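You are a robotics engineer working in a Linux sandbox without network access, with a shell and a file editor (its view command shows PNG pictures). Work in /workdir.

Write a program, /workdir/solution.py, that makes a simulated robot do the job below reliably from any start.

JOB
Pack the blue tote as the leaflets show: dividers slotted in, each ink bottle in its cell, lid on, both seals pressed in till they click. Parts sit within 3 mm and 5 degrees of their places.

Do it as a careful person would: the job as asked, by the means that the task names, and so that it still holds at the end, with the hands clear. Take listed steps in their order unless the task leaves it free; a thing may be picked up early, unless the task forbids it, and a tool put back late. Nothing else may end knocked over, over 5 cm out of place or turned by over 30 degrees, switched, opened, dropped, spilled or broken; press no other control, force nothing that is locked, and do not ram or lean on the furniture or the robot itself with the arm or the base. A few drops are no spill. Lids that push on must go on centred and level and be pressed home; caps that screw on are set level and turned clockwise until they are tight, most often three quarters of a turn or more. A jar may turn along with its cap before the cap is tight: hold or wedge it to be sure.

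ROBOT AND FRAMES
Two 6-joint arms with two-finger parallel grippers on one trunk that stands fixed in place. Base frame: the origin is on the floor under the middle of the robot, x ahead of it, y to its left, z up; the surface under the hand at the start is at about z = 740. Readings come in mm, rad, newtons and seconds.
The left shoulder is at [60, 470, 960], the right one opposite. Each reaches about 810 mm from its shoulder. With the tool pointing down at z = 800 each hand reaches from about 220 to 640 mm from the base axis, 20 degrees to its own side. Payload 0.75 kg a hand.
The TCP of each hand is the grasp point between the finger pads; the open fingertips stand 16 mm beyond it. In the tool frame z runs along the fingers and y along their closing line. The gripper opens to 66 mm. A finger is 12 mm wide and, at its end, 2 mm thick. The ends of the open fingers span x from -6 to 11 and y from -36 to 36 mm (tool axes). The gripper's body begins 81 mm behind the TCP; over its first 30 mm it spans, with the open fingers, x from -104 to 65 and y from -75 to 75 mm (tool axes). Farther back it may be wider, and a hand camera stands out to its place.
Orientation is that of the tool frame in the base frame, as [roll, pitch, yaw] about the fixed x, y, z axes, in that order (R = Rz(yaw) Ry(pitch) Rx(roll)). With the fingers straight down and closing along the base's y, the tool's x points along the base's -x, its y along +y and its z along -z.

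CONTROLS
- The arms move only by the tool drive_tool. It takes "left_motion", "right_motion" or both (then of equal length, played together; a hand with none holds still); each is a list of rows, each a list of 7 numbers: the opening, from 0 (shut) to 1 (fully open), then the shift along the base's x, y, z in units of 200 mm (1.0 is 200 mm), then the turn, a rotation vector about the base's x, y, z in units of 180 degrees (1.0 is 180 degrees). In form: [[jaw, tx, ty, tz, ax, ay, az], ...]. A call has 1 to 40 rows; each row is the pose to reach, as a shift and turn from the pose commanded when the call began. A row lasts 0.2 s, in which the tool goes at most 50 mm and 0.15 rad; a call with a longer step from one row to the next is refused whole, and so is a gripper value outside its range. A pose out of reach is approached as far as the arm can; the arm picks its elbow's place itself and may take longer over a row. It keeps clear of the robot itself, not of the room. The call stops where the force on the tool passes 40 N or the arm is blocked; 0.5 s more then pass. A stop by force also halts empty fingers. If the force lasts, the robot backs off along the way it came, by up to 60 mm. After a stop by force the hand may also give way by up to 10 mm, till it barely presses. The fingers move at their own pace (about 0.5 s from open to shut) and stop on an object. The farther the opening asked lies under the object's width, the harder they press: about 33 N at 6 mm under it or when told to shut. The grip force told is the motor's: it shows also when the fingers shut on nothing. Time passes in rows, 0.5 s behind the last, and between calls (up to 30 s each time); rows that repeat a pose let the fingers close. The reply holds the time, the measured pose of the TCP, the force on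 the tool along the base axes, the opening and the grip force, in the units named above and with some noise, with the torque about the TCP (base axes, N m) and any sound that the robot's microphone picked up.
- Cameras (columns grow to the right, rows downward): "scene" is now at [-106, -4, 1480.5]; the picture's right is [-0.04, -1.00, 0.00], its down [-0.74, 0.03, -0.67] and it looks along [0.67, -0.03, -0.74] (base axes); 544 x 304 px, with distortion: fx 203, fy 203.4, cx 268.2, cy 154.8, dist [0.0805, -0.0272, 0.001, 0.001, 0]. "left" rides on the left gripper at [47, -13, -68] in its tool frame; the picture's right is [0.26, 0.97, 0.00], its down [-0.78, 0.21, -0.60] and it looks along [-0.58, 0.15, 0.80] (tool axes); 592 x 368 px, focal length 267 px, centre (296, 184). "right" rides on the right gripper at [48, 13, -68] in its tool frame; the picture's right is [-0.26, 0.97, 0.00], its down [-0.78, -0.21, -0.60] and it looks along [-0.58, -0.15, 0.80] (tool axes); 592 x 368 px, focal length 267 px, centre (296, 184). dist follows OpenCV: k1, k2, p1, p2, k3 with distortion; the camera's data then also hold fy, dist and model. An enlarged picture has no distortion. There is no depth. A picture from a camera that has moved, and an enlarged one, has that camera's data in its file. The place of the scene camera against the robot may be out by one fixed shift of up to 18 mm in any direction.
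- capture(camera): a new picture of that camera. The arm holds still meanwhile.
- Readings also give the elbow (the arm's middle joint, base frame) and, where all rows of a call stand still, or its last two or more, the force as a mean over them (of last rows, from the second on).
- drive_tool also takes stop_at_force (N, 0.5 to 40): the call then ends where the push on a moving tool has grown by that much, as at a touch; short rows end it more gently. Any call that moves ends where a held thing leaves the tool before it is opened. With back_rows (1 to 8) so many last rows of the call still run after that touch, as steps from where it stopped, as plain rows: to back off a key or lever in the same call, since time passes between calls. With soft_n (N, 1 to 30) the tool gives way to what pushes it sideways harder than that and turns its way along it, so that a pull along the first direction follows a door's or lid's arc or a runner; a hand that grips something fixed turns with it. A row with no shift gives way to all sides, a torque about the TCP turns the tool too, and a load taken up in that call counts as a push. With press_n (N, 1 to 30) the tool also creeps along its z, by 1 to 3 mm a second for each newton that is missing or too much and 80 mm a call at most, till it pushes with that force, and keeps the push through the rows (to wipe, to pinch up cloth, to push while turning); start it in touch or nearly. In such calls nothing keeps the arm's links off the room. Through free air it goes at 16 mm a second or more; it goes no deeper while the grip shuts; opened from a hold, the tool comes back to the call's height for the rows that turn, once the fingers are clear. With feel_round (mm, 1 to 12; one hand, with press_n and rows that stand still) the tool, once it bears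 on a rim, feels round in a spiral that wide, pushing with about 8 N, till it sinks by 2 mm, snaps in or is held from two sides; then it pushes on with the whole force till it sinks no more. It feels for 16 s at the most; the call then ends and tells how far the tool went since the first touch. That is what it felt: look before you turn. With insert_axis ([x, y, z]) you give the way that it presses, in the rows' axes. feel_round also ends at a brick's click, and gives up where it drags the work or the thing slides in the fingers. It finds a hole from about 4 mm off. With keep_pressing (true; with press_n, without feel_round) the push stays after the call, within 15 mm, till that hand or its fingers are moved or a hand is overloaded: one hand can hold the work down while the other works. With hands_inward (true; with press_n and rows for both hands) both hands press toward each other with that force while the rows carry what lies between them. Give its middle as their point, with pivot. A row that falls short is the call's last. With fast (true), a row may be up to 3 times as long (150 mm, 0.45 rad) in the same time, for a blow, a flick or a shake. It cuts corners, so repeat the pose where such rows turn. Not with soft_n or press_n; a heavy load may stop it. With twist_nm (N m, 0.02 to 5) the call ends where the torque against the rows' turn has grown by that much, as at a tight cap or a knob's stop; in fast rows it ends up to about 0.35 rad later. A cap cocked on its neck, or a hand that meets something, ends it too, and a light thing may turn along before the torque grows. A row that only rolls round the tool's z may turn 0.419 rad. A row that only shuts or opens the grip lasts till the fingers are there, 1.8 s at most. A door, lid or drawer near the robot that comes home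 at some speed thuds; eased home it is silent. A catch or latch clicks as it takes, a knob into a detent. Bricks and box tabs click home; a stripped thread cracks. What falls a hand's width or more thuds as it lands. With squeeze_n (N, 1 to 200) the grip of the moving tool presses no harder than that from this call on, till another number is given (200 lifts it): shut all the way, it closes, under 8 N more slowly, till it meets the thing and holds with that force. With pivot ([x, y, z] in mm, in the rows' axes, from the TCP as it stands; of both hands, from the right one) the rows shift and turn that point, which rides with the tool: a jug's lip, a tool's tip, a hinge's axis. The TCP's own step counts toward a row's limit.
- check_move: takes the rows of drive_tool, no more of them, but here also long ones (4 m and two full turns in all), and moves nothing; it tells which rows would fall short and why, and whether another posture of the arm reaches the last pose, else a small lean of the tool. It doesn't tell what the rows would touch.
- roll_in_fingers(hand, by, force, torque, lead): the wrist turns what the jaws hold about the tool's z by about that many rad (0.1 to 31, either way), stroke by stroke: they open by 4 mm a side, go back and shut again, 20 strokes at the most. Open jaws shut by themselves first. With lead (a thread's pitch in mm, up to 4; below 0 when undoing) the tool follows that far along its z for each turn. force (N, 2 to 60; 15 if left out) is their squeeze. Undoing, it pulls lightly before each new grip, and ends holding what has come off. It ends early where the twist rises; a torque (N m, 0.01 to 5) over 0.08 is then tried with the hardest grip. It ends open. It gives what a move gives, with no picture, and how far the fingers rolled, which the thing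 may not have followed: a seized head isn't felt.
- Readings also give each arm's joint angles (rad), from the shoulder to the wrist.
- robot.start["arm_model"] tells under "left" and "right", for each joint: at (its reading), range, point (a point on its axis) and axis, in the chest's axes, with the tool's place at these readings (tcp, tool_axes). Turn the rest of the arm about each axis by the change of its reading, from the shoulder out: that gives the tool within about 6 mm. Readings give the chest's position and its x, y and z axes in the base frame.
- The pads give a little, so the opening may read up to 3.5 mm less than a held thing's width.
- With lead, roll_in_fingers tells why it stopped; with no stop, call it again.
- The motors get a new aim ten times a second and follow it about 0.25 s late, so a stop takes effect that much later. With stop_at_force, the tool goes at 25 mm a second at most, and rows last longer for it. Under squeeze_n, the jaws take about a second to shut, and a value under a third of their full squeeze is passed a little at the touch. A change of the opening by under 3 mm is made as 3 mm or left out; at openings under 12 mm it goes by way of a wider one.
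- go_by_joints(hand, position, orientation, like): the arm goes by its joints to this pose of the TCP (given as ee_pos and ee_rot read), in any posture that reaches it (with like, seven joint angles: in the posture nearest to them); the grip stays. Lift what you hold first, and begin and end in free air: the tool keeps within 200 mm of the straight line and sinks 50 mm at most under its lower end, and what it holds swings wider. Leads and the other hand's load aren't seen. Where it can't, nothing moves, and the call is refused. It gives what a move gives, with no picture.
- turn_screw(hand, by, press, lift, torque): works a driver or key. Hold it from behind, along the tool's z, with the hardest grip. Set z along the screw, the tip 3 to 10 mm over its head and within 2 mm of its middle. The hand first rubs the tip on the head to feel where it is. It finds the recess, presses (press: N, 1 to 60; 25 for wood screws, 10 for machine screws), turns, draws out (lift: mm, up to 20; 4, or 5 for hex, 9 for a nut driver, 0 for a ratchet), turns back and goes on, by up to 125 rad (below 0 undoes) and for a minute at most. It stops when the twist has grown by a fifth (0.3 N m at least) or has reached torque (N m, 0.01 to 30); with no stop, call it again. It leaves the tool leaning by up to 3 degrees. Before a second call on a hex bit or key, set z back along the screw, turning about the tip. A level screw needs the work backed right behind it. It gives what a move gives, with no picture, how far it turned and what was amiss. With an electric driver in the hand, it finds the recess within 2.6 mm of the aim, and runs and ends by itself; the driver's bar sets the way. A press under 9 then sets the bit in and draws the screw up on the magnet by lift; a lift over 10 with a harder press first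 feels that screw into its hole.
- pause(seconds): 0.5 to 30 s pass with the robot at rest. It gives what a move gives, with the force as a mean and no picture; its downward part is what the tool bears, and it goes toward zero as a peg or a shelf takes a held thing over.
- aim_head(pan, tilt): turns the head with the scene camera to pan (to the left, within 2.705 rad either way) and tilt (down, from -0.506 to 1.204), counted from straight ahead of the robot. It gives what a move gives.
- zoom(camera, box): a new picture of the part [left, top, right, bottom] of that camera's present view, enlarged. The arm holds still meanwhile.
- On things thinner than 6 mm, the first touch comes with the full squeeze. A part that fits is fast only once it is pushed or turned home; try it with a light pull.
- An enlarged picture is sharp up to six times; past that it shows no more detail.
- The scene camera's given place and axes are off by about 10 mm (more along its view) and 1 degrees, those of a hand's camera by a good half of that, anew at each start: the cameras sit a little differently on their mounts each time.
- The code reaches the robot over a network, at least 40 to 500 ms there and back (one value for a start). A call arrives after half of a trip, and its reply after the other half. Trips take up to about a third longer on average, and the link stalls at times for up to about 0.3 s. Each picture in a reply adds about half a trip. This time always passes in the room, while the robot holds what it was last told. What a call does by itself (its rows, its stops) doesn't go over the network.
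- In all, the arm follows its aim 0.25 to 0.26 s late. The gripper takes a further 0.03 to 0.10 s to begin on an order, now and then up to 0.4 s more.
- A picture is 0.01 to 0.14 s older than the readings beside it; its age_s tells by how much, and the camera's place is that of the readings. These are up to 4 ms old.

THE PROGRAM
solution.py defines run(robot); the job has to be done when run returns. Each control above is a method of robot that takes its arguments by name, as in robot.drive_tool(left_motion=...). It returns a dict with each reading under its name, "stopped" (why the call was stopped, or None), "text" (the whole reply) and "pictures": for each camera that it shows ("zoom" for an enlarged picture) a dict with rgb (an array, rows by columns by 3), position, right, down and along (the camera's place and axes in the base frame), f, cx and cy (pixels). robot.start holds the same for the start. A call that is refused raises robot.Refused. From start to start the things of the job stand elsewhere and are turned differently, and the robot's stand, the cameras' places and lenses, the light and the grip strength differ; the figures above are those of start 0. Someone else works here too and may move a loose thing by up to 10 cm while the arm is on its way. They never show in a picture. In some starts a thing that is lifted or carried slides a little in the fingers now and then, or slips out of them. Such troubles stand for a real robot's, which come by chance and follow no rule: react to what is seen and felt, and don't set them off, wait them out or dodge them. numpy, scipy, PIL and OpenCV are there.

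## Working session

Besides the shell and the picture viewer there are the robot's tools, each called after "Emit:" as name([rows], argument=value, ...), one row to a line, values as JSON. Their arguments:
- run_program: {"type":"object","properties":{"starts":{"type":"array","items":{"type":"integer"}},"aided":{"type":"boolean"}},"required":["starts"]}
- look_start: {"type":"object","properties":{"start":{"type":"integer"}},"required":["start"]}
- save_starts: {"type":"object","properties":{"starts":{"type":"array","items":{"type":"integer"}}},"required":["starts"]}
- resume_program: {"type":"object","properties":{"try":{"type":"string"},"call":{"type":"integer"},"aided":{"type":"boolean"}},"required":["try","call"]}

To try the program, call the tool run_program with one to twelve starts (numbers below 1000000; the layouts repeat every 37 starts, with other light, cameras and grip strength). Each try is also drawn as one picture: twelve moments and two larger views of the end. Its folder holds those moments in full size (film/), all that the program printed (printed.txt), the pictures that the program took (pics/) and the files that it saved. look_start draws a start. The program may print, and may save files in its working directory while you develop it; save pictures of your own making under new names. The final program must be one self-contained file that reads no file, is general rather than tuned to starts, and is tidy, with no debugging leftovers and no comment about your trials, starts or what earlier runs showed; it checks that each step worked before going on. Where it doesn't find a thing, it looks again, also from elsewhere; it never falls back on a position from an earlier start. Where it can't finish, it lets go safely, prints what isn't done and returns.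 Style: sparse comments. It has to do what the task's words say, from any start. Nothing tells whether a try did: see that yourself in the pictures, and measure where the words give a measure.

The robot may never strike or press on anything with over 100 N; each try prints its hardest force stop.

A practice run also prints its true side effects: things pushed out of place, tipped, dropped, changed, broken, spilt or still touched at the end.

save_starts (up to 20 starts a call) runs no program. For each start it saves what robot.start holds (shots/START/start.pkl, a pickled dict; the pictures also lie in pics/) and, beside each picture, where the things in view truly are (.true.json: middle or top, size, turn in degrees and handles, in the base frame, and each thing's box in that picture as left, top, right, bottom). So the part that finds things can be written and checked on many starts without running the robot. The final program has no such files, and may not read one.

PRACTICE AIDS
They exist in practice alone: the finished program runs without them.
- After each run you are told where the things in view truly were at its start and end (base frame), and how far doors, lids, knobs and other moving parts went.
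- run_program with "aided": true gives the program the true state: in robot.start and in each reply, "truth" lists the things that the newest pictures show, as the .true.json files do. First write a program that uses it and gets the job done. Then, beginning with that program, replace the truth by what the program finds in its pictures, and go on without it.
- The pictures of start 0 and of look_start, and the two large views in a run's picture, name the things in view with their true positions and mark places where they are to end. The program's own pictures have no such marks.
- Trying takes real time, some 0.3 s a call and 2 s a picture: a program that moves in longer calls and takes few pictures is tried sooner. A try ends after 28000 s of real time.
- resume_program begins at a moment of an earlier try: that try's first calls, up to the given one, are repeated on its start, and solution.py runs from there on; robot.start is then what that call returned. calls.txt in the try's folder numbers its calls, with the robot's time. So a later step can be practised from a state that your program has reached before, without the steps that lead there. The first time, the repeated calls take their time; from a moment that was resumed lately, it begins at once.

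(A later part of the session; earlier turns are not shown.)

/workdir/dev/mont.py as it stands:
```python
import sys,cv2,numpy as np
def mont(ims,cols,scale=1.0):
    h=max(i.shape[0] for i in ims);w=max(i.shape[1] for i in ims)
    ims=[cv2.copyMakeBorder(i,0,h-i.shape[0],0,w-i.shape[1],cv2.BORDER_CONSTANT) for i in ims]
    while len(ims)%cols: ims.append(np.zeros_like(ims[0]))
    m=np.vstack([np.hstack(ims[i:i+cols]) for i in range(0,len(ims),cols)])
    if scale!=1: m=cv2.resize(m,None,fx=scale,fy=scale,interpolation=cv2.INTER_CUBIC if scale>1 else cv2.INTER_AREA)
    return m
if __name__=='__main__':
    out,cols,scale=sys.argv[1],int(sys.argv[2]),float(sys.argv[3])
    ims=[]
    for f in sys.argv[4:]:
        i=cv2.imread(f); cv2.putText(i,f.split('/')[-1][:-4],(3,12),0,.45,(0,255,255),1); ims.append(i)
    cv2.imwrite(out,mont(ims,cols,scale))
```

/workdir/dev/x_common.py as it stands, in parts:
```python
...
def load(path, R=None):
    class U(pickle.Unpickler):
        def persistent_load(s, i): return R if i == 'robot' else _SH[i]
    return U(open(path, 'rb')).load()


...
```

Emit:
run_program(starts=[148,149,150,152,156,157,158,168,172,179], aided=true)

```text
start 148: the program ran to its end; ended at 832 s after 457 calls; force stops 0; side effects: tote short0 is still touched; picture: runs/027_start148/film.png
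truly, at the start (base frame, mm): blue tote middle [548.0, -141.0, 783.0], turned -97.0 degrees; long divider middle [391.0, -121.0, 774.0], turned -92.0 degrees; short divider middle [358.0, -42.0, 774.0], turned -92.0 degrees; short divider middle [352.0, -198.0, 774.0], turned -92.0 degrees; short divider middle [322.0, -40.0, 774.0], turned -92.0 degrees; red ink bottle middle [389.0, 167.0, 776.0], turned 71.0 degrees; black ink bottle middle [535.0, 186.0, 776.0], turned 91.0 degrees; yellow ink bottle middle [679.0, 159.0, 776.0], turned 86.0 degrees; green ink bottle middle [584.0, 110.0, 776.0], turned 177.0 degrees; green ink bottle middle [380.0, 298.0, 776.0], turned -160.0 degrees; yellow ink bottle middle [299.0, 243.0, 776.0], turned -89.0 degrees; black ink bottle middle [533.0, 292.0, 776.0], turned -73.0 degrees; red ink bottle middle [504.0, 108.0, 776.0], turned -13.0 degrees; grey tote lid middle [512.0, -552.0, 757.0], turned -149.0 degrees; orange seal middle [637.0, -353.0, 749.0], turned 12.0 degrees; orange seal middle [430.0, -330.0, 749.0], turned -75.0 degrees
truly, at the end (base frame, mm): blue tote middle [578.0, -138.0, 783.0], turned -93.0 degrees; long divider middle [579.0, -138.0, 770.0], turned -93.0 degrees; short divider middle [577.0, -82.0, 857.0], turned 176.0 degrees; short divider middle [578.0, -137.0, 770.0], turned -3.0 degrees; short divider middle [575.0, -202.0, 770.0], turned 177.0 degrees; red ink bottle middle [389.0, 167.0, 776.0], turned 71.0 degrees; black ink bottle middle [535.0, 186.0, 776.0], turned 91.0 degrees; yellow ink bottle middle [679.0, 159.0, 776.0], turned 86.0 degrees; green ink bottle middle [584.0, 110.0, 776.0], turned 177.0 degrees; green ink bottle middle [380.0, 298.0, 776.0], turned -160.0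 degrees; yellow ink bottle middle [299.0, 243.0, 776.0], turned -89.0 degrees; black ink bottle middle [533.0, 292.0, 776.0], turned -73.0 degrees; red ink bottle middle [504.0, 108.0, 776.0], turned -13.0 degrees; grey tote lid middle [512.0, -552.0, 757.0], turned -149.0 degrees; divider rack middle [355.0, -120.0, 751.0], turned -92.0 degrees; leaflet middle [833.0, 69.0, 873.0], turned -93.0 degrees
trying again: the short divider does not go in
trying again: the short divider does not go in
CRASH

start 149: the program ran to its end; ended at 105 s after 40 calls; force stops 0; side effects: none; picture: runs/027_start149/film.png
truly, at the start (base frame, mm): blue tote middle [540.0, -50.0, 783.0], turned -90.0 degrees; long divider middle [420.0, 31.0, 774.0], turned -93.0 degrees; short divider middle [388.0, 111.0, 774.0], turned -93.0 degrees; short divider middle [380.0, -45.0, 774.0], turned -93.0 degrees; short divider middle [352.0, 113.0, 774.0], turned -93.0 degrees; red ink bottle middle [519.0, 309.0, 776.0], turned 166.0 degrees; black ink bottle middle [495.0, 202.0, 776.0], turned -90.0 degrees; yellow ink bottle middle [660.0, 37.0, 776.0], turned 164.0 degrees; green ink bottle middle [426.0, 300.0, 776.0], turned -40.0 degrees; green ink bottle middle [332.0, 412.0, 776.0], turned 168.0 degrees; yellow ink bottle middle [338.0, 240.0, 776.0], turned -126.0 degrees; black ink bottle middle [608.0, 293.0, 776.0], turned 151.0 degrees; red ink bottle middle [570.0, 184.0, 776.0], turned -83.0 degrees; grey tote lid middle [467.0, -401.0, 757.0], turned 3.0 degrees; orange seal middle [347.0, -148.0, 749.0], turned -8.0 degrees; orange seal middle [575.0, -263.0, 749.0], turned 80.0 degrees
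truly, at the end (base frame, mm): blue tote middle [540.0, -50.0, 783.0], turned -90.0 degrees; long divider middle [420.0, 31.0, 774.0], turned -93.0 degrees; short divider middle [388.0, 111.0, 774.0], turned -93.0 degrees; short divider middle [380.0, -45.0, 774.0], turned -93.0 degrees; short divider middle [352.0, 113.0, 774.0], turned -93.0 degrees; red ink bottle middle [519.0, 309.0, 776.0], turned 166.0 degrees; black ink bottle middle [495.0, 202.0, 776.0], turned -90.0 degrees; yellow ink bottle middle [660.0, 37.0, 776.0], turned 164.0 degrees; green ink bottle middle [426.0, 300.0, 776.0], turned -40.0 degrees; green ink bottle middle [332.0, 412.0, 776.0], turned 168.0 degrees; yellow ink bottle middle [338.0, 240.0, 776.0], turned -126.0 degrees; black ink bottle middle [608.0, 293.0, 776.0], turned 151.0 degrees; red ink bottle middle [570.0, 184.0, 776.0], turned -83.0 degrees; grey tote lid middle [467.0, -401.0, 757.0], turned 3.0 degrees; orange seal middle [347.0, -148.0, 749.0], turned -8.0 degrees; orange seal middle [575.0, -263.0, 749.0], turned 80.0 degrees
CRASH

start 150: the program ran to its end; ended at 101 s after 40 calls; force stops 0; side effects: none; picture: runs/027_start150/film.png
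truly, at the start (base frame, mm): blue tote middle [540.0, 50.0, 783.0], turned -90.0 degrees; long divider middle [423.0, 57.0, 774.0], turned -96.0 degrees; short divider middle [395.0, 139.0, 774.0], turned -96.0 degrees; short divider middle [378.0, -16.0, 774.0], turned -96.0 degrees; short divider middle [360.0, 143.0, 774.0], turned -96.0 degrees; red ink bottle middle [605.0, 393.0, 776.0], turned 12.0 degrees; black ink bottle middle [339.0, 277.0, 776.0], turned -81.0 degrees; yellow ink bottle middle [657.0, 276.0, 776.0], turned 145.0 degrees; green ink bottle middle [561.0, 259.0, 776.0], turned -88.0 degrees; green ink bottle middle [661.0, 179.0, 776.0], turned 138.0 degrees; yellow ink bottle middle [422.0, 431.0, 776.0], turned 41.0 degrees; black ink bottle middle [526.0, 503.0, 776.0], turned 18.0 degrees; red ink bottle middle [508.0, 341.0, 776.0], turned -87.0 degrees; grey tote lid middle [499.0, -338.0, 757.0], turned -146.0 degrees; orange seal middle [289.0, 79.0, 749.0], turned 2.0 degrees; orange seal middle [543.0, -157.0, 749.0], turned 151.0 degrees
truly, at the end (base frame, mm): blue tote middle [540.0, 50.0, 783.0], turned -90.0 degrees; long divider middle [423.0, 57.0, 774.0], turned -96.0 degrees; short divider middle [395.0, 139.0, 774.0], turned -96.0 degrees; short divider middle [378.0, -16.0, 774.0], turned -96.0 degrees; short divider middle [360.0, 143.0, 774.0], turned -96.0 degrees; red ink bottle middle [605.0, 393.0, 776.0], turned 12.0 degrees; black ink bottle middle [339.0, 277.0, 776.0], turned -81.0 degrees; yellow ink bottle middle [657.0, 276.0, 776.0], turned 145.0 degrees; green ink bottle middle [561.0, 259.0, 776.0], turned -88.0 degrees; green ink bottle middle [661.0, 179.0, 776.0], turned 138.0 degrees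; yellow ink bottle middle [422.0, 431.0, 776.0], turned 41.0 degrees; black ink bottle middle [526.0, 503.0, 776.0], turned 18.0 degrees; red ink bottle middle [508.0, 341.0, 776.0], turned -87.0 degrees; grey tote lid middle [499.0, -338.0, 757.0], turned -146.0 degrees; orange seal middle [289.0, 79.0, 749.0], turned 2.0 degrees; orange seal middle [543.0, -157.0, 749.0], turned 151.0 degrees
CRASH

start 152: the program ran to its end; ended at 94 s after 40 calls; force stops 0; side effects: none; picture: runs/027_start152/film.png
truly, at the start (base frame, mm): blue tote middle [579.0, -57.0, 783.0], turned -95.0 degrees; long divider middle [401.0, -31.0, 774.0], turned -90.0 degrees; short divider middle [365.0, 47.0, 774.0], turned -90.0 degrees; short divider middle [366.0, -109.0, 774.0], turned -90.0 degrees; short divider middle [329.0, 46.0, 774.0], turned -90.0 degrees; red ink bottle middle [592.0, 224.0, 776.0], turned -96.0 degrees; black ink bottle middle [338.0, 165.0, 776.0], turned -102.0 degrees; yellow ink bottle middle [678.0, 182.0, 776.0], turned 121.0 degrees; green ink bottle middle [459.0, 382.0, 776.0], turned -154.0 degrees; green ink bottle middle [490.0, 187.0, 776.0], turned -20.0 degrees; yellow ink bottle middle [330.0, 268.0, 776.0], turned -109.0 degrees; black ink bottle middle [562.0, 345.0, 776.0], turned -50.0 degrees; red ink bottle middle [357.0, 396.0, 776.0], turned -8.0 degrees; grey tote lid middle [522.0, -451.0, 757.0], turned 8.0 degrees; orange seal middle [448.0, -201.0, 749.0], turned 30.0 degrees; orange seal middle [530.0, -272.0, 749.0], turned 128.0 degrees
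truly, at the end (base frame, mm): blue tote middle [579.0, -57.0, 783.0], turned -95.0 degrees; long divider middle [401.0, -31.0, 774.0], turned -90.0 degrees; short divider middle [365.0, 47.0, 774.0], turned -90.0 degrees; short divider middle [366.0, -109.0, 774.0], turned -90.0 degrees; short divider middle [329.0, 46.0, 774.0], turned -90.0 degrees; red ink bottle middle [592.0, 224.0, 776.0], turned -96.0 degrees; black ink bottle middle [338.0, 165.0, 776.0], turned -102.0 degrees; yellow ink bottle middle [678.0, 182.0, 776.0], turned 121.0 degrees; green ink bottle middle [459.0, 382.0, 776.0], turned -154.0 degrees; green ink bottle middle [490.0, 187.0, 776.0], turned -20.0 degrees; yellow ink bottle middle [330.0, 268.0, 776.0], turned -109.0 degrees; black ink bottle middle [562.0, 345.0, 776.0], turned -50.0 degrees; red ink bottle middle [357.0, 396.0, 776.0], turned -8.0 degrees; grey tote lid middle [522.0, -451.0, 757.0], turned 8.0 degrees; orange seal middle [448.0, -201.0, 749.0], turned 30.0 degrees; orange seal middle [530.0, -272.0, 749.0], turned 128.0 degrees
CRASH

start 156: the program ran to its end; ended at 592 s after 321 calls; force stops 0; side effects: none; picture: runs/027_start156/film.png
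truly, at the start (base frame, mm): blue tote middle [535.0, -85.0, 783.0], turned -84.0 degrees; long divider middle [411.0, -61.0, 774.0], turned -90.0 degrees; short divider middle [374.0, 17.0, 774.0], turned -90.0 degrees; short divider middle [375.0, -139.0, 774.0], turned -90.0 degrees; short divider middle [338.0, 17.0, 774.0], turned -90.0 degrees; red ink bottle middle [431.0, 185.0, 776.0], turned 125.0 degrees; black ink bottle middle [533.0, 210.0, 776.0], turned -75.0 degrees; yellow ink bottle middle [646.0, 150.0, 776.0], turned -158.0 degrees; green ink bottle middle [320.0, 144.0, 776.0], turned -141.0 degrees; green ink bottle middle [542.0, 351.0, 776.0], turned 23.0 degrees; yellow ink bottle middle [310.0, 264.0, 776.0], turned -111.0 degrees; black ink bottle middle [412.0, 367.0, 776.0], turned 72.0 degrees; red ink bottle middle [632.0, 345.0, 776.0], turned 55.0 degrees; grey tote lid middle [464.0, -432.0, 757.0], turned -9.0 degrees; orange seal middle [352.0, -299.0, 749.0], turned 150.0 degrees; orange seal middle [451.0, -305.0, 749.0], turned 4.0 degrees
truly, at the end (base frame, mm): blue tote middle [503.0, -22.0, 783.0], turned -91.0 degrees; long divider middle [503.0, -22.0, 770.0], turned -91.0 degrees; short divider middle [504.0, 42.0, 770.0], turned 179.0 degrees; short divider middle [503.0, -22.0, 770.0], turned -1.0 degrees; short divider middle [502.0, -86.0, 770.0], turned 179.0 degrees; red ink bottle middle [431.0, 185.0, 776.0], turned 125.0 degrees; black ink bottle middle [533.0, 210.0, 776.0], turned -75.0 degrees; yellow ink bottle middle [646.0, 150.0, 776.0], turned -158.0 degrees; green ink bottle middle [320.0, 144.0, 776.0], turned -141.0 degrees; green ink bottle middle [542.0, 351.0, 776.0], turned 23.0 degrees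; yellow ink bottle middle [310.0, 264.0, 776.0], turned -111.0 degrees; black ink bottle middle [412.0, 367.0, 776.0], turned 72.0 degrees; red ink bottle middle [632.0, 345.0, 776.0], turned 55.0 degrees; grey tote lid middle [464.0, -432.0, 757.0], turned -9.0 degrees; orange seal middle [352.0, -299.0, 749.0], turned 150.0 degrees; orange seal middle [451.0, -305.0, 749.0], turned 4.0 degrees
CRASH

start 157: the program ran to its end; ended at 768 s after 409 calls; force stops 0; side effects: none; picture: runs/027_start157/film.png
truly, at the start (base frame, mm): blue tote middle [622.0, -193.0, 783.0], turned 91.0 degrees; long divider middle [391.0, -157.0, 774.0], turned -85.0 degrees; short divider middle [348.0, -82.0, 774.0], turned -85.0 degrees; short divider middle [362.0, -238.0, 774.0], turned -85.0 degrees; short divider middle [313.0, -85.0, 774.0], turned -85.0 degrees; red ink bottle middle [492.0, -126.0, 776.0], turned 50.0 degrees; black ink bottle middle [548.0, 259.0, 776.0], turned -81.0 degrees; yellow ink bottle middle [683.0, 165.0, 776.0], turned 70.0 degrees; green ink bottle middle [448.0, 175.0, 776.0], turned 93.0 degrees; green ink bottle middle [470.0, -34.0, 776.0], turned -31.0 degrees; yellow ink bottle middle [453.0, 65.0, 776.0], turned 176.0 degrees; black ink bottle middle [361.0, 232.0, 776.0], turned -144.0 degrees; red ink bottle middle [349.0, 72.0, 776.0], turned -25.0 degrees; grey tote lid middle [508.0, -505.0, 757.0], turned -171.0 degrees; orange seal middle [296.0, -410.0, 749.0], turned 38.0 degrees; orange seal middle [459.0, -373.0, 749.0], turned 0.0 degrees
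truly, at the end (base frame, mm): blue tote middle [479.0, -16.0, 783.0], turned 98.0 degrees; long divider middle [479.0, -15.0, 770.0], turned 98.0 degrees; short divider middle [479.0, -15.0, 770.0], turned 8.0 degrees; short divider middle [470.0, 48.0, 770.0], turned -172.0 degrees; short divider middle [487.0, -79.0, 770.0], turned 8.0 degrees; red ink bottle middle [350.0, 164.0, 776.0], turned 140.0 degrees; black ink bottle middle [548.0, 259.0, 776.0], turned -81.0 degrees; yellow ink bottle middle [683.0, 165.0, 776.0], turned 70.0 degrees; green ink bottle middle [448.0, 175.0, 776.0], turned 93.0 degrees; green ink bottle middle [474.0, -316.0, 776.0], turned -61.0 degrees; yellow ink bottle middle [572.0, 184.0, 776.0], turned -169.0 degrees; black ink bottle middle [361.0, 232.0, 776.0], turned -144.0 degrees; red ink bottle middle [349.0, 72.0, 776.0], turned -25.0 degrees; grey tote lid middle [508.0, -505.0, 757.0], turned -171.0 degrees; orange seal middle [296.0, -410.0, 749.0], turned 38.0 degrees; orange seal middle [459.0, -373.0, 749.0], turned 0.0 degrees
CRASH

start 158: the program ran to its end; ended at 613 s after 351 calls; force stops 0; side effects: none; picture: runs/027_start158/film.png
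truly, at the start (base frame, mm): blue tote middle [522.0, -148.0, 783.0], turned -98.0 degrees; long divider middle [382.0, -140.0, 774.0], turned -92.0 degrees; short divider middle [349.0, -61.0, 774.0], turned -92.0 degrees; short divider middle [344.0, -217.0, 774.0], turned -92.0 degrees; short divider middle [313.0, -59.0, 774.0], turned -92.0 degrees; red ink bottle middle [573.0, 298.0, 776.0], turned -37.0 degrees; black ink bottle middle [339.0, 69.0, 776.0], turned 2.0 degrees; yellow ink bottle middle [594.0, 80.0, 776.0], turned 9.0 degrees; green ink bottle middle [424.0, 223.0, 776.0], turned -75.0 degrees; green ink bottle middle [538.0, 174.0, 776.0], turned -33.0 degrees; yellow ink bottle middle [335.0, 190.0, 776.0], turned -112.0 degrees; black ink bottle middle [644.0, 168.0, 776.0], turned 52.0 degrees; red ink bottle middle [508.0, 80.0, 776.0], turned 150.0 degrees; grey tote lid middle [493.0, -599.0, 757.0], turned 11.0 degrees; orange seal middle [629.0, -392.0, 749.0], turned -82.0 degrees; orange seal middle [673.0, -141.0, 749.0], turned 84.0 degrees
truly, at the end (base frame, mm): blue tote middle [505.0, 59.0, 783.0], turned -98.0 degrees; long divider middle [505.0, 59.0, 770.0], turned -98.0 degrees; short divider middle [505.0, 59.0, 770.0], turned 172.0 degrees; short divider middle [514.0, 123.0, 770.0], turned -8.0 degrees; short divider middle [496.0, -4.0, 770.0], turned 172.0 degrees; red ink bottle middle [573.0, 298.0, 776.0], turned -37.0 degrees; black ink bottle middle [339.0, 69.0, 776.0], turned 2.0 degrees; yellow ink bottle middle [643.0, 107.0, 776.0], turned 8.0 degrees; green ink bottle middle [424.0, 223.0, 776.0], turned -75.0 degrees; green ink bottle middle [495.0, 278.0, 776.0], turned -33.0 degrees; yellow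 ink bottle middle [335.0, 190.0, 776.0], turned -112.0 degrees; black ink bottle middle [644.0, 168.0, 776.0], turned 52.0 degrees; red ink bottle middle [395.0, 116.0, 776.0], turned 150.0 degrees; grey tote lid middle [493.0, -599.0, 757.0], turned 11.0 degrees; orange seal middle [629.0, -392.0, 749.0], turned -82.0 degrees; orange seal middle [673.0, -141.0, 749.0], turned 84.0 degrees
trying again: the yellow bottle is not where it was
CRASH

start 168: the program ran to its end; ended at 1441 s after 848 calls; force stops 0; side effects: tote lid is still touched; picture: runs/027_start168/film.png
truly, at the start (base frame, mm): blue tote middle [564.0, 1.0, 783.0], turned 75.0 degrees; long divider middle [397.0, -20.0, 774.0], turned -98.0 degrees; short divider middle [372.0, 63.0, 774.0], turned -98.0 degrees; short divider middle [351.0, -92.0, 774.0], turned -98.0 degrees; short divider middle [337.0, 67.0, 774.0], turned -98.0 degrees; red ink bottle middle [661.0, 261.0, 776.0], turned -109.0 degrees; black ink bottle middle [332.0, 283.0, 776.0], turned -60.0 degrees; yellow ink bottle middle [507.0, 253.0, 776.0], turned 168.0 degrees; green ink bottle middle [419.0, 337.0, 776.0], turned -91.0 degrees; green ink bottle middle [466.0, 415.0, 776.0], turned -97.0 degrees; yellow ink bottle middle [428.0, 494.0, 776.0], turned 22.0 degrees; black ink bottle middle [578.0, 344.0, 776.0], turned 4.0 degrees; red ink bottle middle [420.0, 234.0, 776.0], turned 9.0 degrees; grey tote lid middle [438.0, -439.0, 757.0], turned -71.0 degrees; orange seal middle [645.0, -206.0, 749.0], turned -160.0 degrees; orange seal middle [471.0, -235.0, 749.0], turned -5.0 degrees
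truly, at the end (base frame, mm): blue tote middle [511.0, 64.0, 783.0], turned 82.0 degrees; short divider middle [502.0, 1.0, 770.0], turned -8.0 degrees; red ink bottle middle [530.0, -36.0, 780.0], turned -118.0 degrees; black ink bottle middle [538.0, 29.0, 780.0], turned 112.0 degrees; grey tote lid middle [509.0, 62.0, 848.0], turned -98.0 degrees; orange seal middle [471.0, -235.0, 749.0], turned -5.0 degrees; divider rack middle [359.0, -14.0, 751.0], turned -98.0 degrees; seal holder middle [365.0, -205.0, 751.0], turned -90.0 degrees; leaflet middle [837.0, 264.0, 873.0], turned -85.0 degrees; leaflet middle [806.0, -261.0, 873.0], turned -88.0 degrees
trying again: the lid is not seen in the hand
trying again: the lid is not seen in the hand
trying again: the lid is not seen in the hand
abort

start 172: the program ran to its end; ended at 103 s after 42 calls; force stops 0; side effects: none; picture: runs/027_start172/film.png
truly, at the start (base frame, mm): blue tote middle [560.0, -27.0, 783.0], turned -88.0 degrees; long divider middle [406.0, -54.0, 774.0], turned -100.0 degrees; short divider middle [384.0, 29.0, 774.0], turned -100.0 degrees; short divider middle [356.0, -124.0, 774.0], turned -100.0 degrees; short divider middle [349.0, 36.0, 774.0], turned -100.0 degrees; red ink bottle middle [468.0, 355.0, 776.0], turned -165.0 degrees; black ink bottle middle [383.0, 189.0, 776.0], turned -44.0 degrees; yellow ink bottle middle [681.0, 61.0, 776.0], turned -3.0 degrees; green ink bottle middle [332.0, 319.0, 776.0], turned 101.0 degrees; green ink bottle middle [526.0, 185.0, 776.0], turned -90.0 degrees; yellow ink bottle middle [546.0, 365.0, 776.0], turned -169.0 degrees; black ink bottle middle [641.0, 225.0, 776.0], turned 104.0 degrees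; red ink bottle middle [515.0, 271.0, 776.0], turned -69.0 degrees; grey tote lid middle [492.0, -408.0, 757.0], turned -1.0 degrees; orange seal middle [465.0, -257.0, 749.0], turned -68.0 degrees; orange seal middle [292.0, -317.0, 749.0], turned 117.0 degrees
truly, at the end (base frame, mm): blue tote middle [560.0, -27.0, 783.0], turned -88.0 degrees; long divider middle [406.0, -54.0, 774.0], turned -100.0 degrees; short divider middle [384.0, 29.0, 774.0], turned -100.0 degrees; short divider middle [356.0, -124.0, 774.0], turned -100.0 degrees; short divider middle [349.0, 36.0, 774.0], turned -100.0 degrees; red ink bottle middle [468.0, 355.0, 776.0], turned -165.0 degrees; black ink bottle middle [383.0, 189.0, 776.0], turned -44.0 degrees; yellow ink bottle middle [681.0, 61.0, 776.0], turned -3.0 degrees; green ink bottle middle [332.0, 319.0, 776.0], turned 101.0 degrees; green ink bottle middle [526.0, 185.0, 776.0], turned -90.0 degrees; yellow ink bottle middle [546.0, 365.0, 776.0], turned -169.0 degrees; black ink bottle middle [641.0, 225.0, 776.0], turned 104.0 degrees; red ink bottle middle [515.0, 271.0, 776.0], turned -69.0 degrees; grey tote lid middle [492.0, -408.0, 757.0], turned -1.0 degrees; orange seal middle [465.0, -257.0, 749.0], turned -68.0 degrees; orange seal middle [292.0, -317.0, 749.0], turned 117.0 degrees
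CRASH

start 179: the program ran to its end; ended at 181 s after 91 calls; force stops 0; side effects: none; picture: runs/027_start179/film.png
truly, at the start (base frame, mm): blue tote middle [577.0, -2.0, 783.0], turned -93.0 degrees; long divider middle [442.0, 26.0, 774.0], turned -87.0 degrees; short divider middle [402.0, 101.0, 774.0], turned -87.0 degrees; short divider middle [411.0, -54.0, 774.0], turned -87.0 degrees; short divider middle [366.0, 99.0, 774.0], turned -87.0 degrees; red ink bottle middle [613.0, 298.0, 776.0], turned 28.0 degrees; black ink bottle middle [572.0, 389.0, 776.0], turned 106.0 degrees; yellow ink bottle middle [671.0, 218.0, 776.0], turned -173.0 degrees; green ink bottle middle [448.0, 451.0, 776.0], turned -122.0 degrees; green ink bottle middle [520.0, 240.0, 776.0], turned 143.0 degrees; yellow ink bottle middle [400.0, 356.0, 776.0], turned -142.0 degrees; black ink bottle middle [694.0, 363.0, 776.0], turned 86.0 degrees; red ink bottle middle [391.0, 231.0, 776.0], turned 102.0 degrees; grey tote lid middle [541.0, -441.0, 757.0], turned -28.0 degrees; orange seal middle [411.0, -179.0, 749.0], turned 152.0 degrees; orange seal middle [379.0, -268.0, 749.0], turned 107.0 degrees
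truly, at the end (base frame, mm): blue tote middle [552.0, -175.0, 783.0], turned -90.0 degrees; long divider middle [442.0, 26.0, 774.0], turned -87.0 degrees; short divider middle [402.0, 101.0, 774.0], turned -87.0 degrees; short divider middle [411.0, -54.0, 774.0], turned -87.0 degrees; short divider middle [366.0, 99.0, 774.0], turned -87.0 degrees; red ink bottle middle [613.0, 298.0, 776.0], turned 28.0 degrees; black ink bottle middle [572.0, 389.0, 776.0], turned 106.0 degrees; yellow ink bottle middle [671.0, 218.0, 776.0], turned -173.0 degrees; green ink bottle middle [448.0, 451.0, 776.0], turned -122.0 degrees; green ink bottle middle [520.0, 240.0, 776.0], turned 143.0 degrees; yellow ink bottle middle [400.0, 356.0, 776.0], turned -142.0 degrees; black ink bottle middle [694.0, 363.0, 776.0], turned 86.0 degrees; red ink bottle middle [391.0, 231.0, 776.0], turned 102.0 degrees; grey tote lid middle [541.0, -441.0, 757.0], turned -28.0 degrees; orange seal middle [411.0, -179.0, 749.0], turned 152.0 degrees; orange seal middle [379.0, -268.0, 749.0], turned 107.0 degrees
trying again: the tote is not where it was
CRASH
```

```bash
cd /workdir; for s in 148 149 156 157 158 179; do echo "== $s"; tail -5 runs/027_start$s/log.txt | cut -c1-170; done
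```

```text
== 148
  File "solution.py", line 1367, in travel
    stops = [q for q, low in zip((a, b), lows) if level > low + 1]
                                  ^
UnboundLocalError: cannot access local variable 'a' where it is not associated with a value

== 149
  File "solution.py", line 1346, in bulk
    return points, [t for t in self.things if t is not load] + self.table.fixtures
                                                               ^^^^^^^^^^^^^^^^^^^
AttributeError: 'NoneType' object has no attribute 'fixtures'

== 156
  File "solution.py", line 1367, in travel
    stops = [q for q, low in zip((a, b), lows) if level > low + 1]
                                  ^
UnboundLocalError: cannot access local variable 'a' where it is not associated with a value

== 157
  File "solution.py", line 1367, in travel
    stops = [q for q, low in zip((a, b), lows) if level > low + 1]
                                  ^
UnboundLocalError: cannot access local variable 'a' where it is not associated with a value

== 158
  File "solution.py", line 1367, in travel
    stops = [q for q, low in zip((a, b), lows) if level > low + 1]
                                  ^
UnboundLocalError: cannot access local variable 'a' where it is not associated with a value

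== 179
  File "solution.py", line 1367, in travel
    stops = [q for q, low in zip((a, b), lows) if level > low + 1]
                                  ^
UnboundLocalError: cannot access local variable 'a' where it is not associated with a value
```

```bash
cd /workdir; cat > dev/sl.sh <<'EOF'
#!/bin/bash
# summary of a log
grep "MOVE\|TROUBLE\|TRUE\|SEARCH\|CHECKP\|STOP\|END" runs/$1/log.txt | sed 's/ lacking \[\]//; s/ divider//; s/ bottle//; s/\.0\b//g; s/\.\([] ]\)/\1/g; s/  */ /g; s/, 783\]/]/' | awk '/CHECKP/{c=$2;next}/TRUE/{sub(/.*TRUE [a-z]* /,"");printf " => %s",$0;next}{printf "\n%s %s", c, substr($0,1,110)}'; echo
EOF
chmod +x dev/sl.sh; dev/sl.sh 027_start148; dev/sl.sh 027_start168;  f=runs/027_start148/log.txt; n=$(grep -n "TROUBLE" $f | head -1 | cut -d: -f1); m=$(head -$n $f | grep -n MOVE | tail -1 | cut -d: -f1); sed -n "$m,$((m+34))p" $f | cut -c1-130
```

```text
 SEARCH ['short'] -> []
 MOVE right long [ 396 -117]->[ 550 -135] place 0 cost 0.5 tilt 18,18 cpu 18 => [-1 -0.1 0 ] tilt 0 yaw 0 tote [550, -140] -97
119 MOVE right short [323 -45]->[ 544 -197] place 3 cost 0.3 tilt 9,8 cpu 1 => [-0.5 0.1 0 ] tilt 0 yaw 0 tote [550, -140] -97
168 MOVE right short [ 354 -196]->[ 551 -133] place 1 cost 0.9 tilt 9,8 cpu 1 => [0 0 0] tilt 0 yaw 0 tote [550, -140] -97
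212 MOVE right short [358 -46]->[558 -70] place 2 cost 3.3 tilt 17,17 cpu 2
212 TROUBLE the short does not go in
342 MOVE right short [ 490 -297]->[566 -67] place 2 cost 3.1 tilt 33,17 cpu 1
342 TROUBLE the short does not go in

 MOVE right tote [565 -2]->[510 60] place None cost 1.5 tilt 36,36 cpu 22 => [-12 -51 0] tilt 0 yaw 0 tote [498, 9] 82
85 MOVE left tote [500 6]->[510 60] place None cost 0.1 tilt 8,9 cpu 6 => [-2 6 0] tilt 0 yaw 0 tote [508, 66] 83
111 MOVE left long [399 -23]->[510 62] place 0 cost 2.8 tilt 8,8 cpu 1 => [ 0 -0 0] tilt 0 yaw 0 tote [509, 65] 82
163 MOVE left short [338 65]->[520 125] place 2 cost 0.5 tilt 8,8 cpu 2 => [-0.4 -0.1 0 ] tilt 0 yaw 0 tote [510, 65] 82
206 MOVE left short [372 60]->[512 61] place 1 cost 1.3 tilt 8,8 cpu 2 => [0 0 0] tilt 0 yaw 0 tote [510, 65] 82
261 MOVE left short [350 -94]->[503 -2] place 3 cost 3.5 tilt 18,17 cpu 2 => [0.4 0.1 0 ] tilt 0 yaw 0 tote [511, 64] 82
306 MOVE left black [584 341]->[485 97] place 9 cost 0.2 tilt 17,16 cpu 2 => [ 1.6 1.5 -0.3] tilt 0 yaw 3 tote [511, 64] 82
361 MOVE left yellow [511 250]->[476 34] place 7 cost 0.4 tilt 23,23 cpu 2 => [-1 1.2 -0.3] tilt 0 yaw 33 tote [511, 64] 82
408 MOVE left red [424 231]->[494 161] place 11 cost 0.4 tilt 0,0 cpu 2 => [ 0.9 0.4 -0.3] tilt 0 yaw -6 tote [511, 64] 82
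458 MOVE left yellow [433 492]->[549 88] place 6 cost 0.5 tilt 23,23 cpu 2 => [ 0.7 0.7 -0.3] tilt 0 yaw 7 tote [511, 64] 82
516 MOVE left green [424 334]->[559 151] place 4 cost 0.7 tilt 17,16 cpu 2 => [ 0.9 0.7 -0.3] tilt 0 yaw 44 tote [511, 64] 82
566 MOVE left black [336 281]->[540 24] place 8 cost 1.2 tilt 30,30 cpu 2 => [ 1.1 0.9 -0.3] tilt 0 yaw 30 tote [511, 64] 82
620 MOVE left red [666 257]->[531 -40] place 10 cost 1.7 tilt 40,39 cpu 2 => [ 1.7 3 -0.3] tilt 0 yaw -35 tote [511, 64] 82
672 TROUBLE audit red True
672 MOVE left green [471 413]->[467 -30] place 5 cost 2.2 tilt 30,30 cpu 1 => [ 0.7 2.5 -0.3] tilt 0 yaw -7 tote [511, 64] 82
735 MOVE left red [529 -37]->[531 -40] place 10 cost 2.8 tilt 39,39 cpu 2 => [ 0.1 -0.2 -0.3] tilt 0 yaw -20 tote [511, 64] 82
800 MOVE right lid [ 437 -443]->[513 60] place 12 cost 2.7 tilt 45,45 cpu 6
800 TROUBLE the lid is not seen in the hand
825 MOVE right lid [ 366 -267]->[513 60] place 12 cost 1.8 tilt 52,45 cpu 0
825 TROUBLE the lid is not seen in the hand
835 MOVE right lid [ 364 -266]->[513 60] place 12 cost 1.8 tilt 51,45 cpu 0
835 TROUBLE the lid is not seen in the hand
MOVE right short divider [358. -46.]->[558. -70.] place 2 cost 3.3 tilt 17,17 cpu 2 lacking []
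   fit67 rack r n[54] s0.89 d[ 0.3 -1.  -0.   0.  -0.   0.2] sd[0.5 0.3 0.3 0.1 0.1 0.2]
   fit68 rack r n[43] s0.91 d[-0.2  0.   0.3  0.  -0.  -0.1] sd[0.5 0.1 0.2 0.1 0.1 0.1]
   grip 23.8
   grip 2.7
   fit69 tote r n[55] s0.93 d[ 0.4  0.8 -0.7  0.   0.1  0.1] sd[0.2 0.3 0.2 0.3 0.1 0.1]
   fit70 tote s n[185] s1.00 d[ 0.2 -0.2 -0.2 -0.  -0.  -0. ] sd[0.2 0.6 0.5 0.2 0.2 0.2]
   fit71 tote l n[171] s0.99 d[-1.1  3.1 -0.9  0.2 -0.  -0.3] sd[0.6 0.6 0.8 0.2 0.2 0.1]
   fit72 short  r+s+l n[14, 12, 74] s0.60 d[ 0.7 -0.2  1.1 -0.4 -0.2  0.3] sd[0.2 0.2 0.2 0.2 0.3 0.2]
   fit73 short  r+s+l n[28, 13, 108] s0.96 d[-7.5 -0.2  1.1 -0.1 -0.3  0.1] sd[0.1 0.2 0.2 0.2 0.2 0.1]
   bring h90 miss[ 0.3 -0.4  0.9] F[-0.8 -2.  -1.6] true[ 63.5  -1.2 120. ] tilt0
   bring h65 miss[ 0.2 -0.2  1. ] F[-0.6 -1.  -1.2] true[63.5 -1.2 96. ] tilt0
   fit74 tote r n[69] s0.95 d[-1.6  0.7  0.9 -0.1 -0.1  0. ] sd[0.3 0.4 0.7 0.3 0.2 0.1]
   fit75 tote s n[159] s1.00 d[ 0.1 -0.  -0.2 -0.  -0.   0. ] sd[0.2 0.6 0.6 0.2 0.2 0.2]
   fit76 tote l n[166] s1.00 d[-1.1  3.1 -0.9  0.2 -0.  -0.3] sd[0.6 0.6 0.8 0.2 0.2 0.2]
   fit77 short  r+s+l n[23, 0, 103] s0.98 d[ 0.8  0.5  2.  -0.3 -0.5 -0.8] sd[0.2 0.2 0.2 0.2 0.3 0.1]
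   fit78 short  r+s+l n[25, 0, 100] s0.97 d[ 1.1  0.3  2.3 -0.2 -0.7 -0.8] sd[0.2 0.2 0.2 0.2 0.3 0.1]
   bring h65 miss[ 0.5 -0.1 -0.1] F[-3.4 -2.5 -1.8] true[62.5 -1.3 93. ] tilt1
   bring h44 miss[0.2 1.3 3.1] F[-7.9 -7.1 -0.8] true[63.5 -1.2 76. ] tilt1
   fit79 tote r n[67] s0.93 d[-0.9  0.4  0.7 -0.   0.1  0. ] sd[0.4 0.5 0.6 0.3 0.2 0.1]
   fit80 tote s n[122] s1.00 d[ 0.1 -0.2 -0.   0.  -0.   0. ] sd[0.2 0.7 0.6 0.2 0.2 0.2]
   fit81 tote l n[184] s0.99 d[-1.1  3.  -0.7  0.2  0.  -0.3] sd[0.7 0.5 0.6 0.1 0.2 0.1]
   fit82 short  r+s+l n[10, 0, 74] s0.86 d[ 0.9  0.4  1.2 -0.  -0.2 -0.8] sd[0.2 0.2 0.2 0.2 0.3 0.2]
   fit83 short  r+s+l n[11, 0, 78] s0.90 d[ 1.6 -0.   1.8  0.1 -0.5 -0.6] sd[0.2 0.2 0.3 0.2 0.3 0.2]
   bring h0 miss[ 2.9  3.5 25.3] F[-10.7  -8.3  15.7] true[64.5 -1.  54. ] tilt2
   bring h90 miss[0.5 0.6 0.1] F[10.1 10.4  0.2] true[ 62.4  -0.3 118. ] tilt1
   fit84 tote r n[66] s0.89 d[ 1.3 -2.5  0.3 -0.   0.5  0.8] sd[0.3 0.4 0.8 0.3 0.2 0.1]
   fit85 tote s n[174] s1.00 d[ 0.3 -2.1  0.2  0.1  0.2  0.8] sd[0.2 0.6 0.5 0.2 0.2 0.2]
   fit86 tote l n[171] s1.00 d[-0.8  0.9 -0.3  0.3  0.1  0.6] sd[0.6 0.6 0.8 0.2 0.2 0.1]
   fit87 short  r+s+l n[24, 0, 102] s0.81 d[-1.1 -0.4 -1.8  0.3  0.3  1. ] sd[0.1 0.2 0.2 0.2 0.2 0.1]
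   fit88 short  r+s+l n[25, 0, 107] s0.85 d[-1.2 -0.4 -1.9  0.2  0.3  0.9] sd[0.1 0.2 0.2 0.2 0.3 0.1]
   bring h90 miss[-0.2 -0.9 -0.5] F[-8.5 -8.4 -3.1] true[ 62.3   0.7 119. ] tilt1
   bring h65 miss[ 0.1  0.1 -0.3] F[-2.4 -1.1 -0.5] true[63.4 -0.2 94. ] tilt1
   fit89 tote r n[74] s0.94 d[-0.2  0.   0.5 -0.   0.1 -0. ] sd[0.4 0.4 0.7 0.3 0.2 0.1]
   fit90 tote s n[157] s1.00 d[ 0.3 -2.4  0.2  0.1  0.2  0.8] sd[0.2 0.6 0.6 0.2 0.2 0.2]
```

```bash
cd /workdir; f=runs/027_start168/log.txt; for c in 672 735; do n=$(grep -n "CHECKPOINT $c" $f | cut -d: -f1); sed -n "$((n-17)),$((n+6))p" $f | grep -v "tote [sl] " | cut -c1-120; echo; done;  n=$(grep -n "TROUBLE the lid" $f | head -1 | cut -d: -f1); sed -n "$((n-6)),$((n))p" $f | cut -c1-120; sed -n 2,12p $f | cut -c1-150; grep -B3 TROUBLE runs/027_start1{58,79}/log.txt | cut -c1-160
```

```text
   bring h90 miss[ 0.4 -0.4  0.2] F[ 2.7 -3.4 -0.6] true[-96.3 -33.1 130. ] tilt0
   bring h58 miss[0.4 0.  0.9] F[-5.7  6.4 -1.7] true[-96.3 -33.1  98. ] tilt0
   fit234 tote r n[178] s1.00 d[ 0.8  1.7 -0.5 -0.1  0.3  0.2] sd[0.5 0.2 0.5 0.2 0.1 0.1]
   fit235 red bo l+s+r n[31, 35, 42] s0.61 d[-1.3  0.4  0.2  0.8  1.4  0. ] sd[0.1 0.1 0.1 0.2 0.2 0.6]
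   fit236 red bo l+s+r n[27, 35, 43] s0.60 d[-1.3  0.4  0.3  0.8  1.6  0. ] sd[0.1 0.1 0.1 0.2 0.2 0.6]
   bring h58 miss[ 0.7 -0.2 -1.8] F[  9.6 -10.1  -1.5] true[-96.4 -32.1  96. ] tilt1
   bring h30 miss[ 0.1 -0.5 -0.1] F[-10.9  10.3  -1.1] true[-96.5 -31.1  70. ] tilt2
   fit239 tote r n[181] s1.00 d[ 0.9  1.7 -0.4 -0.1  0.2  0.3] sd[0.5 0.2 0.5 0.2 0.1 0.1]
   fit240 red bo l+s+r n[10, 13, 35] s0.44 d[-0.8 -0.7  1.  -0.5  0.1  0.1] sd[0.1 0.1 0.2 0.3 0.3 0.6]
   fit241 red bo l+s+r n[36, 13, 23] s0.53 d[-0.3 -0.2 -0.9 -1.  -1.4  0. ] sd[0.1 0.1 0.1 0.2 0.2 0.6]
   bring h2 miss[-0.2  0.4  0.1] F[-10.    9.3  -0.2] true[-95.6 -31.   42. ] tilt2
   grip 38.6
   TRUE red bottle [ 1.7  3.  -0.3] tilt 0 yaw -35.0 tote [511.0, 64.0, 783.0] 82.0
CHECKPOINT 672 t 1152.0
   fit244 tote r n[338] s1.00 d[ 0.8  1.7 -0.4 -0.1  0.2  0.3] sd[0.5 0.2 0.5 0.2 0.1 0.1]
   fit245 red bo s+l+r n[62, 61, 44] s0.93 d[ 3.1 -1.   0.7 -0.2  0.3  0. ] sd[0.1 0.1 0.1 0.3 0.3 0.5]
   fit246 red bo s+l+r n[63, 61, 43] s0.93 d[ 3.1 -1.   0.7 -0.3  0.4  0. ] sd[0.1 0.1 0.1 0.3 0.3 2. ]
TROUBLE audit red bottle True

   bring h90 miss[ 0.2 -1.1  1.5] F[-4.5  6.2 -2.1] true[-97.6  32.4 132. ] tilt0
   bring h58 miss[ 0.2 -0.5 -0.5] F[ 1.1 -3.6 -1.9] true[-97.6  32.4  97. ] tilt0
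   fit256 tote r n[175] s0.99 d[ 1.1  2.   0.  -0.   0.   0.4] sd[0.5 0.4 0.7 0.2 0.2 0.1]
   fit257 green  l+s+r n[47, 11, 53] s0.77 d[-0.4 -0.3  0.2  0.2 -0.   0. ] sd[0.  0.1 0.1 0.2 0.1 0.6]
   fit258 green  l+s+r n[47, 11, 53] s0.77 d[-0.4 -0.3  0.2  0.3 -0.   0. ] sd[0.  0.1 0.1 0.2 0.1 0.6]
   bring h58 miss[-0.  -0.3  0.3] F[-3.7  4.2 -3.3] true[-97.6  32.4  99. ] tilt1
   bring h30 miss[-0.7  1.1 -1.9] F[-2.1  5.2 -2.6] true[-95.8  33.7  68. ] tilt1
   fit261 tote r n[143] s0.99 d[ 0.9  2.   0.2 -0.   0.   0.4] sd[0.5 0.4 0.7 0.2 0.2 0.1]
   fit262 green  l+s+r n[39, 0, 38] s0.82 d[-0.  -0.4  0.3  0.1 -0.2  0. ] sd[0.1 0.1 0.1 0.2 0.2 0.6]
   fit263 green  l+s+r n[36, 4, 37] s0.78 d[ 0.  -0.3  0.2  0.2 -0.3 -0. ] sd[0.1 0.1 0.1 0.3 0.2 0.6]
   bring h2 miss[-0.1  0.   0.4] F[-7.5 11.2 -1.4] true[-96.6  32.5  43. ] tilt1
   grip 38.6
   TRUE green bottle [ 0.7  2.5 -0.3] tilt 0 yaw -7.0 tote [511.0, 64.0, 783.0] 82.0
CHECKPOINT 735 t 1253.7
   fit266 tote r n[337] s1.00 d[ 0.8  1.7 -0.4 -0.1  0.3  0.3] sd[0.5 0.2 0.5 0.2 0.1 0.1]
   fit267 green  s+l+r n[45, 58, 46] s0.99 d[-1.  -2.   0.4  0.3  0.1  0. ] sd[0.1 0.1 0.1 0.3 0.3 0.5]
   fit268 green  s+l+r n[44, 58, 46] s0.99 d[-1.  -2.   0.4  0.3  0.1  0. ] sd[0.1 0.1 0.1 0.3 0.3 2. ]
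MOVE left red bottle [529. -37.]->[531. -40.] place 10 cost 2.8 tilt 39,39 cpu 2 lacking []

   grip 13.3
   fit315 tote r n[0] s0.00 d[0. 0. 0. 0. 0. 0.] sd
   fit316 tote s n[111] s1.00 d[ 0.   0.1 -0.1 -0.   0.  -0. ] sd[0.4 0.7 0.8 0.2 0.2 0.2]
   fit317 tote l n[59] s1.00 d[ 1.4 -2.5  0.3 -0.1 -0.  -0. ] sd[0.6 0.5 1.2 0.3 0.3 0.1]
   fit318 lid r+s+l n[60, 162, 10] s0.64 d[ 0.9 -0.4 -0.1  0.1 -0.2  0.1] sd[0.1 0.1 0.1 0.  0.1 0.1]
   fit319 lid r+s+l n[71, 31, 52] s0.56 d[ -5.    0.6 -13.    0.6  -0.1   0. ] sd[0.2 0.2 0.1 0.1 0.1 0.1]
TROUBLE the lid is not seen in the hand
CAL right True 29 [-0.6  0.2 -0.4  0.5  1.2 -0.7]
MOVE right tote [565.  -2.]->[510.  60.] place None cost 1.5 tilt 36,36 cpu 22 lacking []
   fit1 tote r n[284] s1.00 d[0.4 0.1 0.7 0.  0.  0.1] sd[0.2 0.1 0.2 0.1 0.1 0.1]
   fit2 tote r n[85] s0.63 d[-0.   0.9  0.4 -0.   0.  -0. ] sd[1.  0.1 0.1 0.1 0.1 0.1]
   grip 28.1
   grip 7.0
   grip 16.8
   TRUE tote [-12. -51.   0.] tilt 0 yaw 0.0 tote [498.0, 9.0, 783.0] 82.0
CHECKPOINT 85 t 183.2
MOVE left tote [500.   6.]->[510.  60.] place None cost 0.1 tilt 8,9 cpu 6 lacking []
   fit3 tote s n[338] s1.00 d[ 0.1 -0.  -0.   0.  -0.   0. ] sd[0.2 0.4 0.4 0.1 0.1 0.1]
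runs/027_start158/log.txt-CHECKPOINT 281 t 494.7
runs/027_start158/log.txt-MOVE left yellow bottle [591.  82.]->[630. 260.] place None cost 5.2 tilt 31,30 cpu 2 lacking []
runs/027_start158/log.txt-   fit93 yellow l n[73] s0.78 d[ 1.2  0.4 -0.1 -0.  -0.   0. ] sd[0.2 0.1 0.2 0.1 0.1 3. ]
runs/027_start158/log.txt:TROUBLE the yellow bottle is not where it was
--
runs/027_start179/log.txt-MOVE right tote [578.  -9.]->[ 550. -180.] place None cost 0.4 tilt 18,18 cpu 20 lacking []
runs/027_start179/log.txt-   fit1 tote s n[338] s1.00 d[-0.   0.1 -0.   0.  -0.   0. ] sd[0.1 0.5 0.4 0.1 0.1 0.1]
runs/027_start179/log.txt-   fit2 tote r n[22] s0.38 d[-0.5  1.9 -1.   0.  -0.1 -0.7] sd[0.2 0.6 0.5 0.1 0.1 0.3]
runs/027_start179/log.txt:TROUBLE the tote is not where it was
```

```bash
cd /workdir; d=runs/027_start168/fits; python dev/mont.py dev/m.png 2 0.7 $d/318_0.jpg $d/318_1.jpg $d/318_2.jpg runs/027_start179/fits/2_0.jpg $d/235_0.jpg $d/235_2.jpg; python - <<'EOF'
import pickle
L=pickle.load(open('/workdir/runs/027_start168/rec.pkl','rb'))
for i,(n,k,r) in enumerate(L[60:85]):
    if n=='drive_tool' and 'right_motion' in k: print(i+61,len(k['right_motion']),r['right_ee_pos'],r['right_ft_force'],r['right_gripper_width'],[l[:150] for l in r['text'].split('\n') if 'reach' in l])
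EOF
```

```text
62 21 [517.4, -114.2, 901.3] [-4.8, -3.2, 0.3] 65.9 []
64 13 [495.2, 18.5, 825.7] [-9.2, -6.8, 0.0] 65.9 []
67 2 [495.9, 19.0, 826.5] [-6.5, -5.6, 0.1] 28.1 []
68 7 [497.3, 19.8, 834.1] [7.9, 9.3, -3.6] 28.1 []
69 4 [496.8, 19.5, 834.0] [9.4, 8.9, -1.8] 28.1 []
70 4 [496.9, 19.0, 834.3] [5.7, 5.6, -3.1] 28.1 []
71 4 [498.9, 19.6, 838.5] [11.5, 10.0, -3.4] 28.1 []
72 6 [497.5, 19.1, 827.7] [-4.6, -4.5, 0.5] 28.1 []
73 5 [497.7, 18.5, 827.3] [-3.4, -2.8, -0.7] 28.1 []
74 4 [498.2, 19.6, 828.2] [1.0, -0.1, 0.9] 7.0 []
75 11 [483.3, 33.5, 829.5] [-8.9, -9.9, 0.5] 7.0 []
76 14 [462.1, 54.9, 828.9] [-7.5, -7.7, -0.7] 7.0 []
77 13 [442.6, 73.8, 829.3] [3.9, 3.6, 0.4] 7.0 []
78 7 [441.4, 74.2, 828.5] [-0.6, -1.9, -0.1] 7.0 []
79 6 [439.4, 73.6, 828.3] [8.0, 8.9, -0.4] 7.0 []
80 6 [439.4, 73.4, 828.5] [-4.0, -6.2, 1.2] 7.0 []
81 4 [439.3, 73.8, 829.1] [-4.3, -4.5, 0.1] 16.8 []
82 8 [438.6, 73.8, 850.7] [-4.2, -4.7, -1.6] 16.8 []
84 22 [385.5, -282.8, 1155.5] [1.4, -0.1, 2.0] 16.8 []
```

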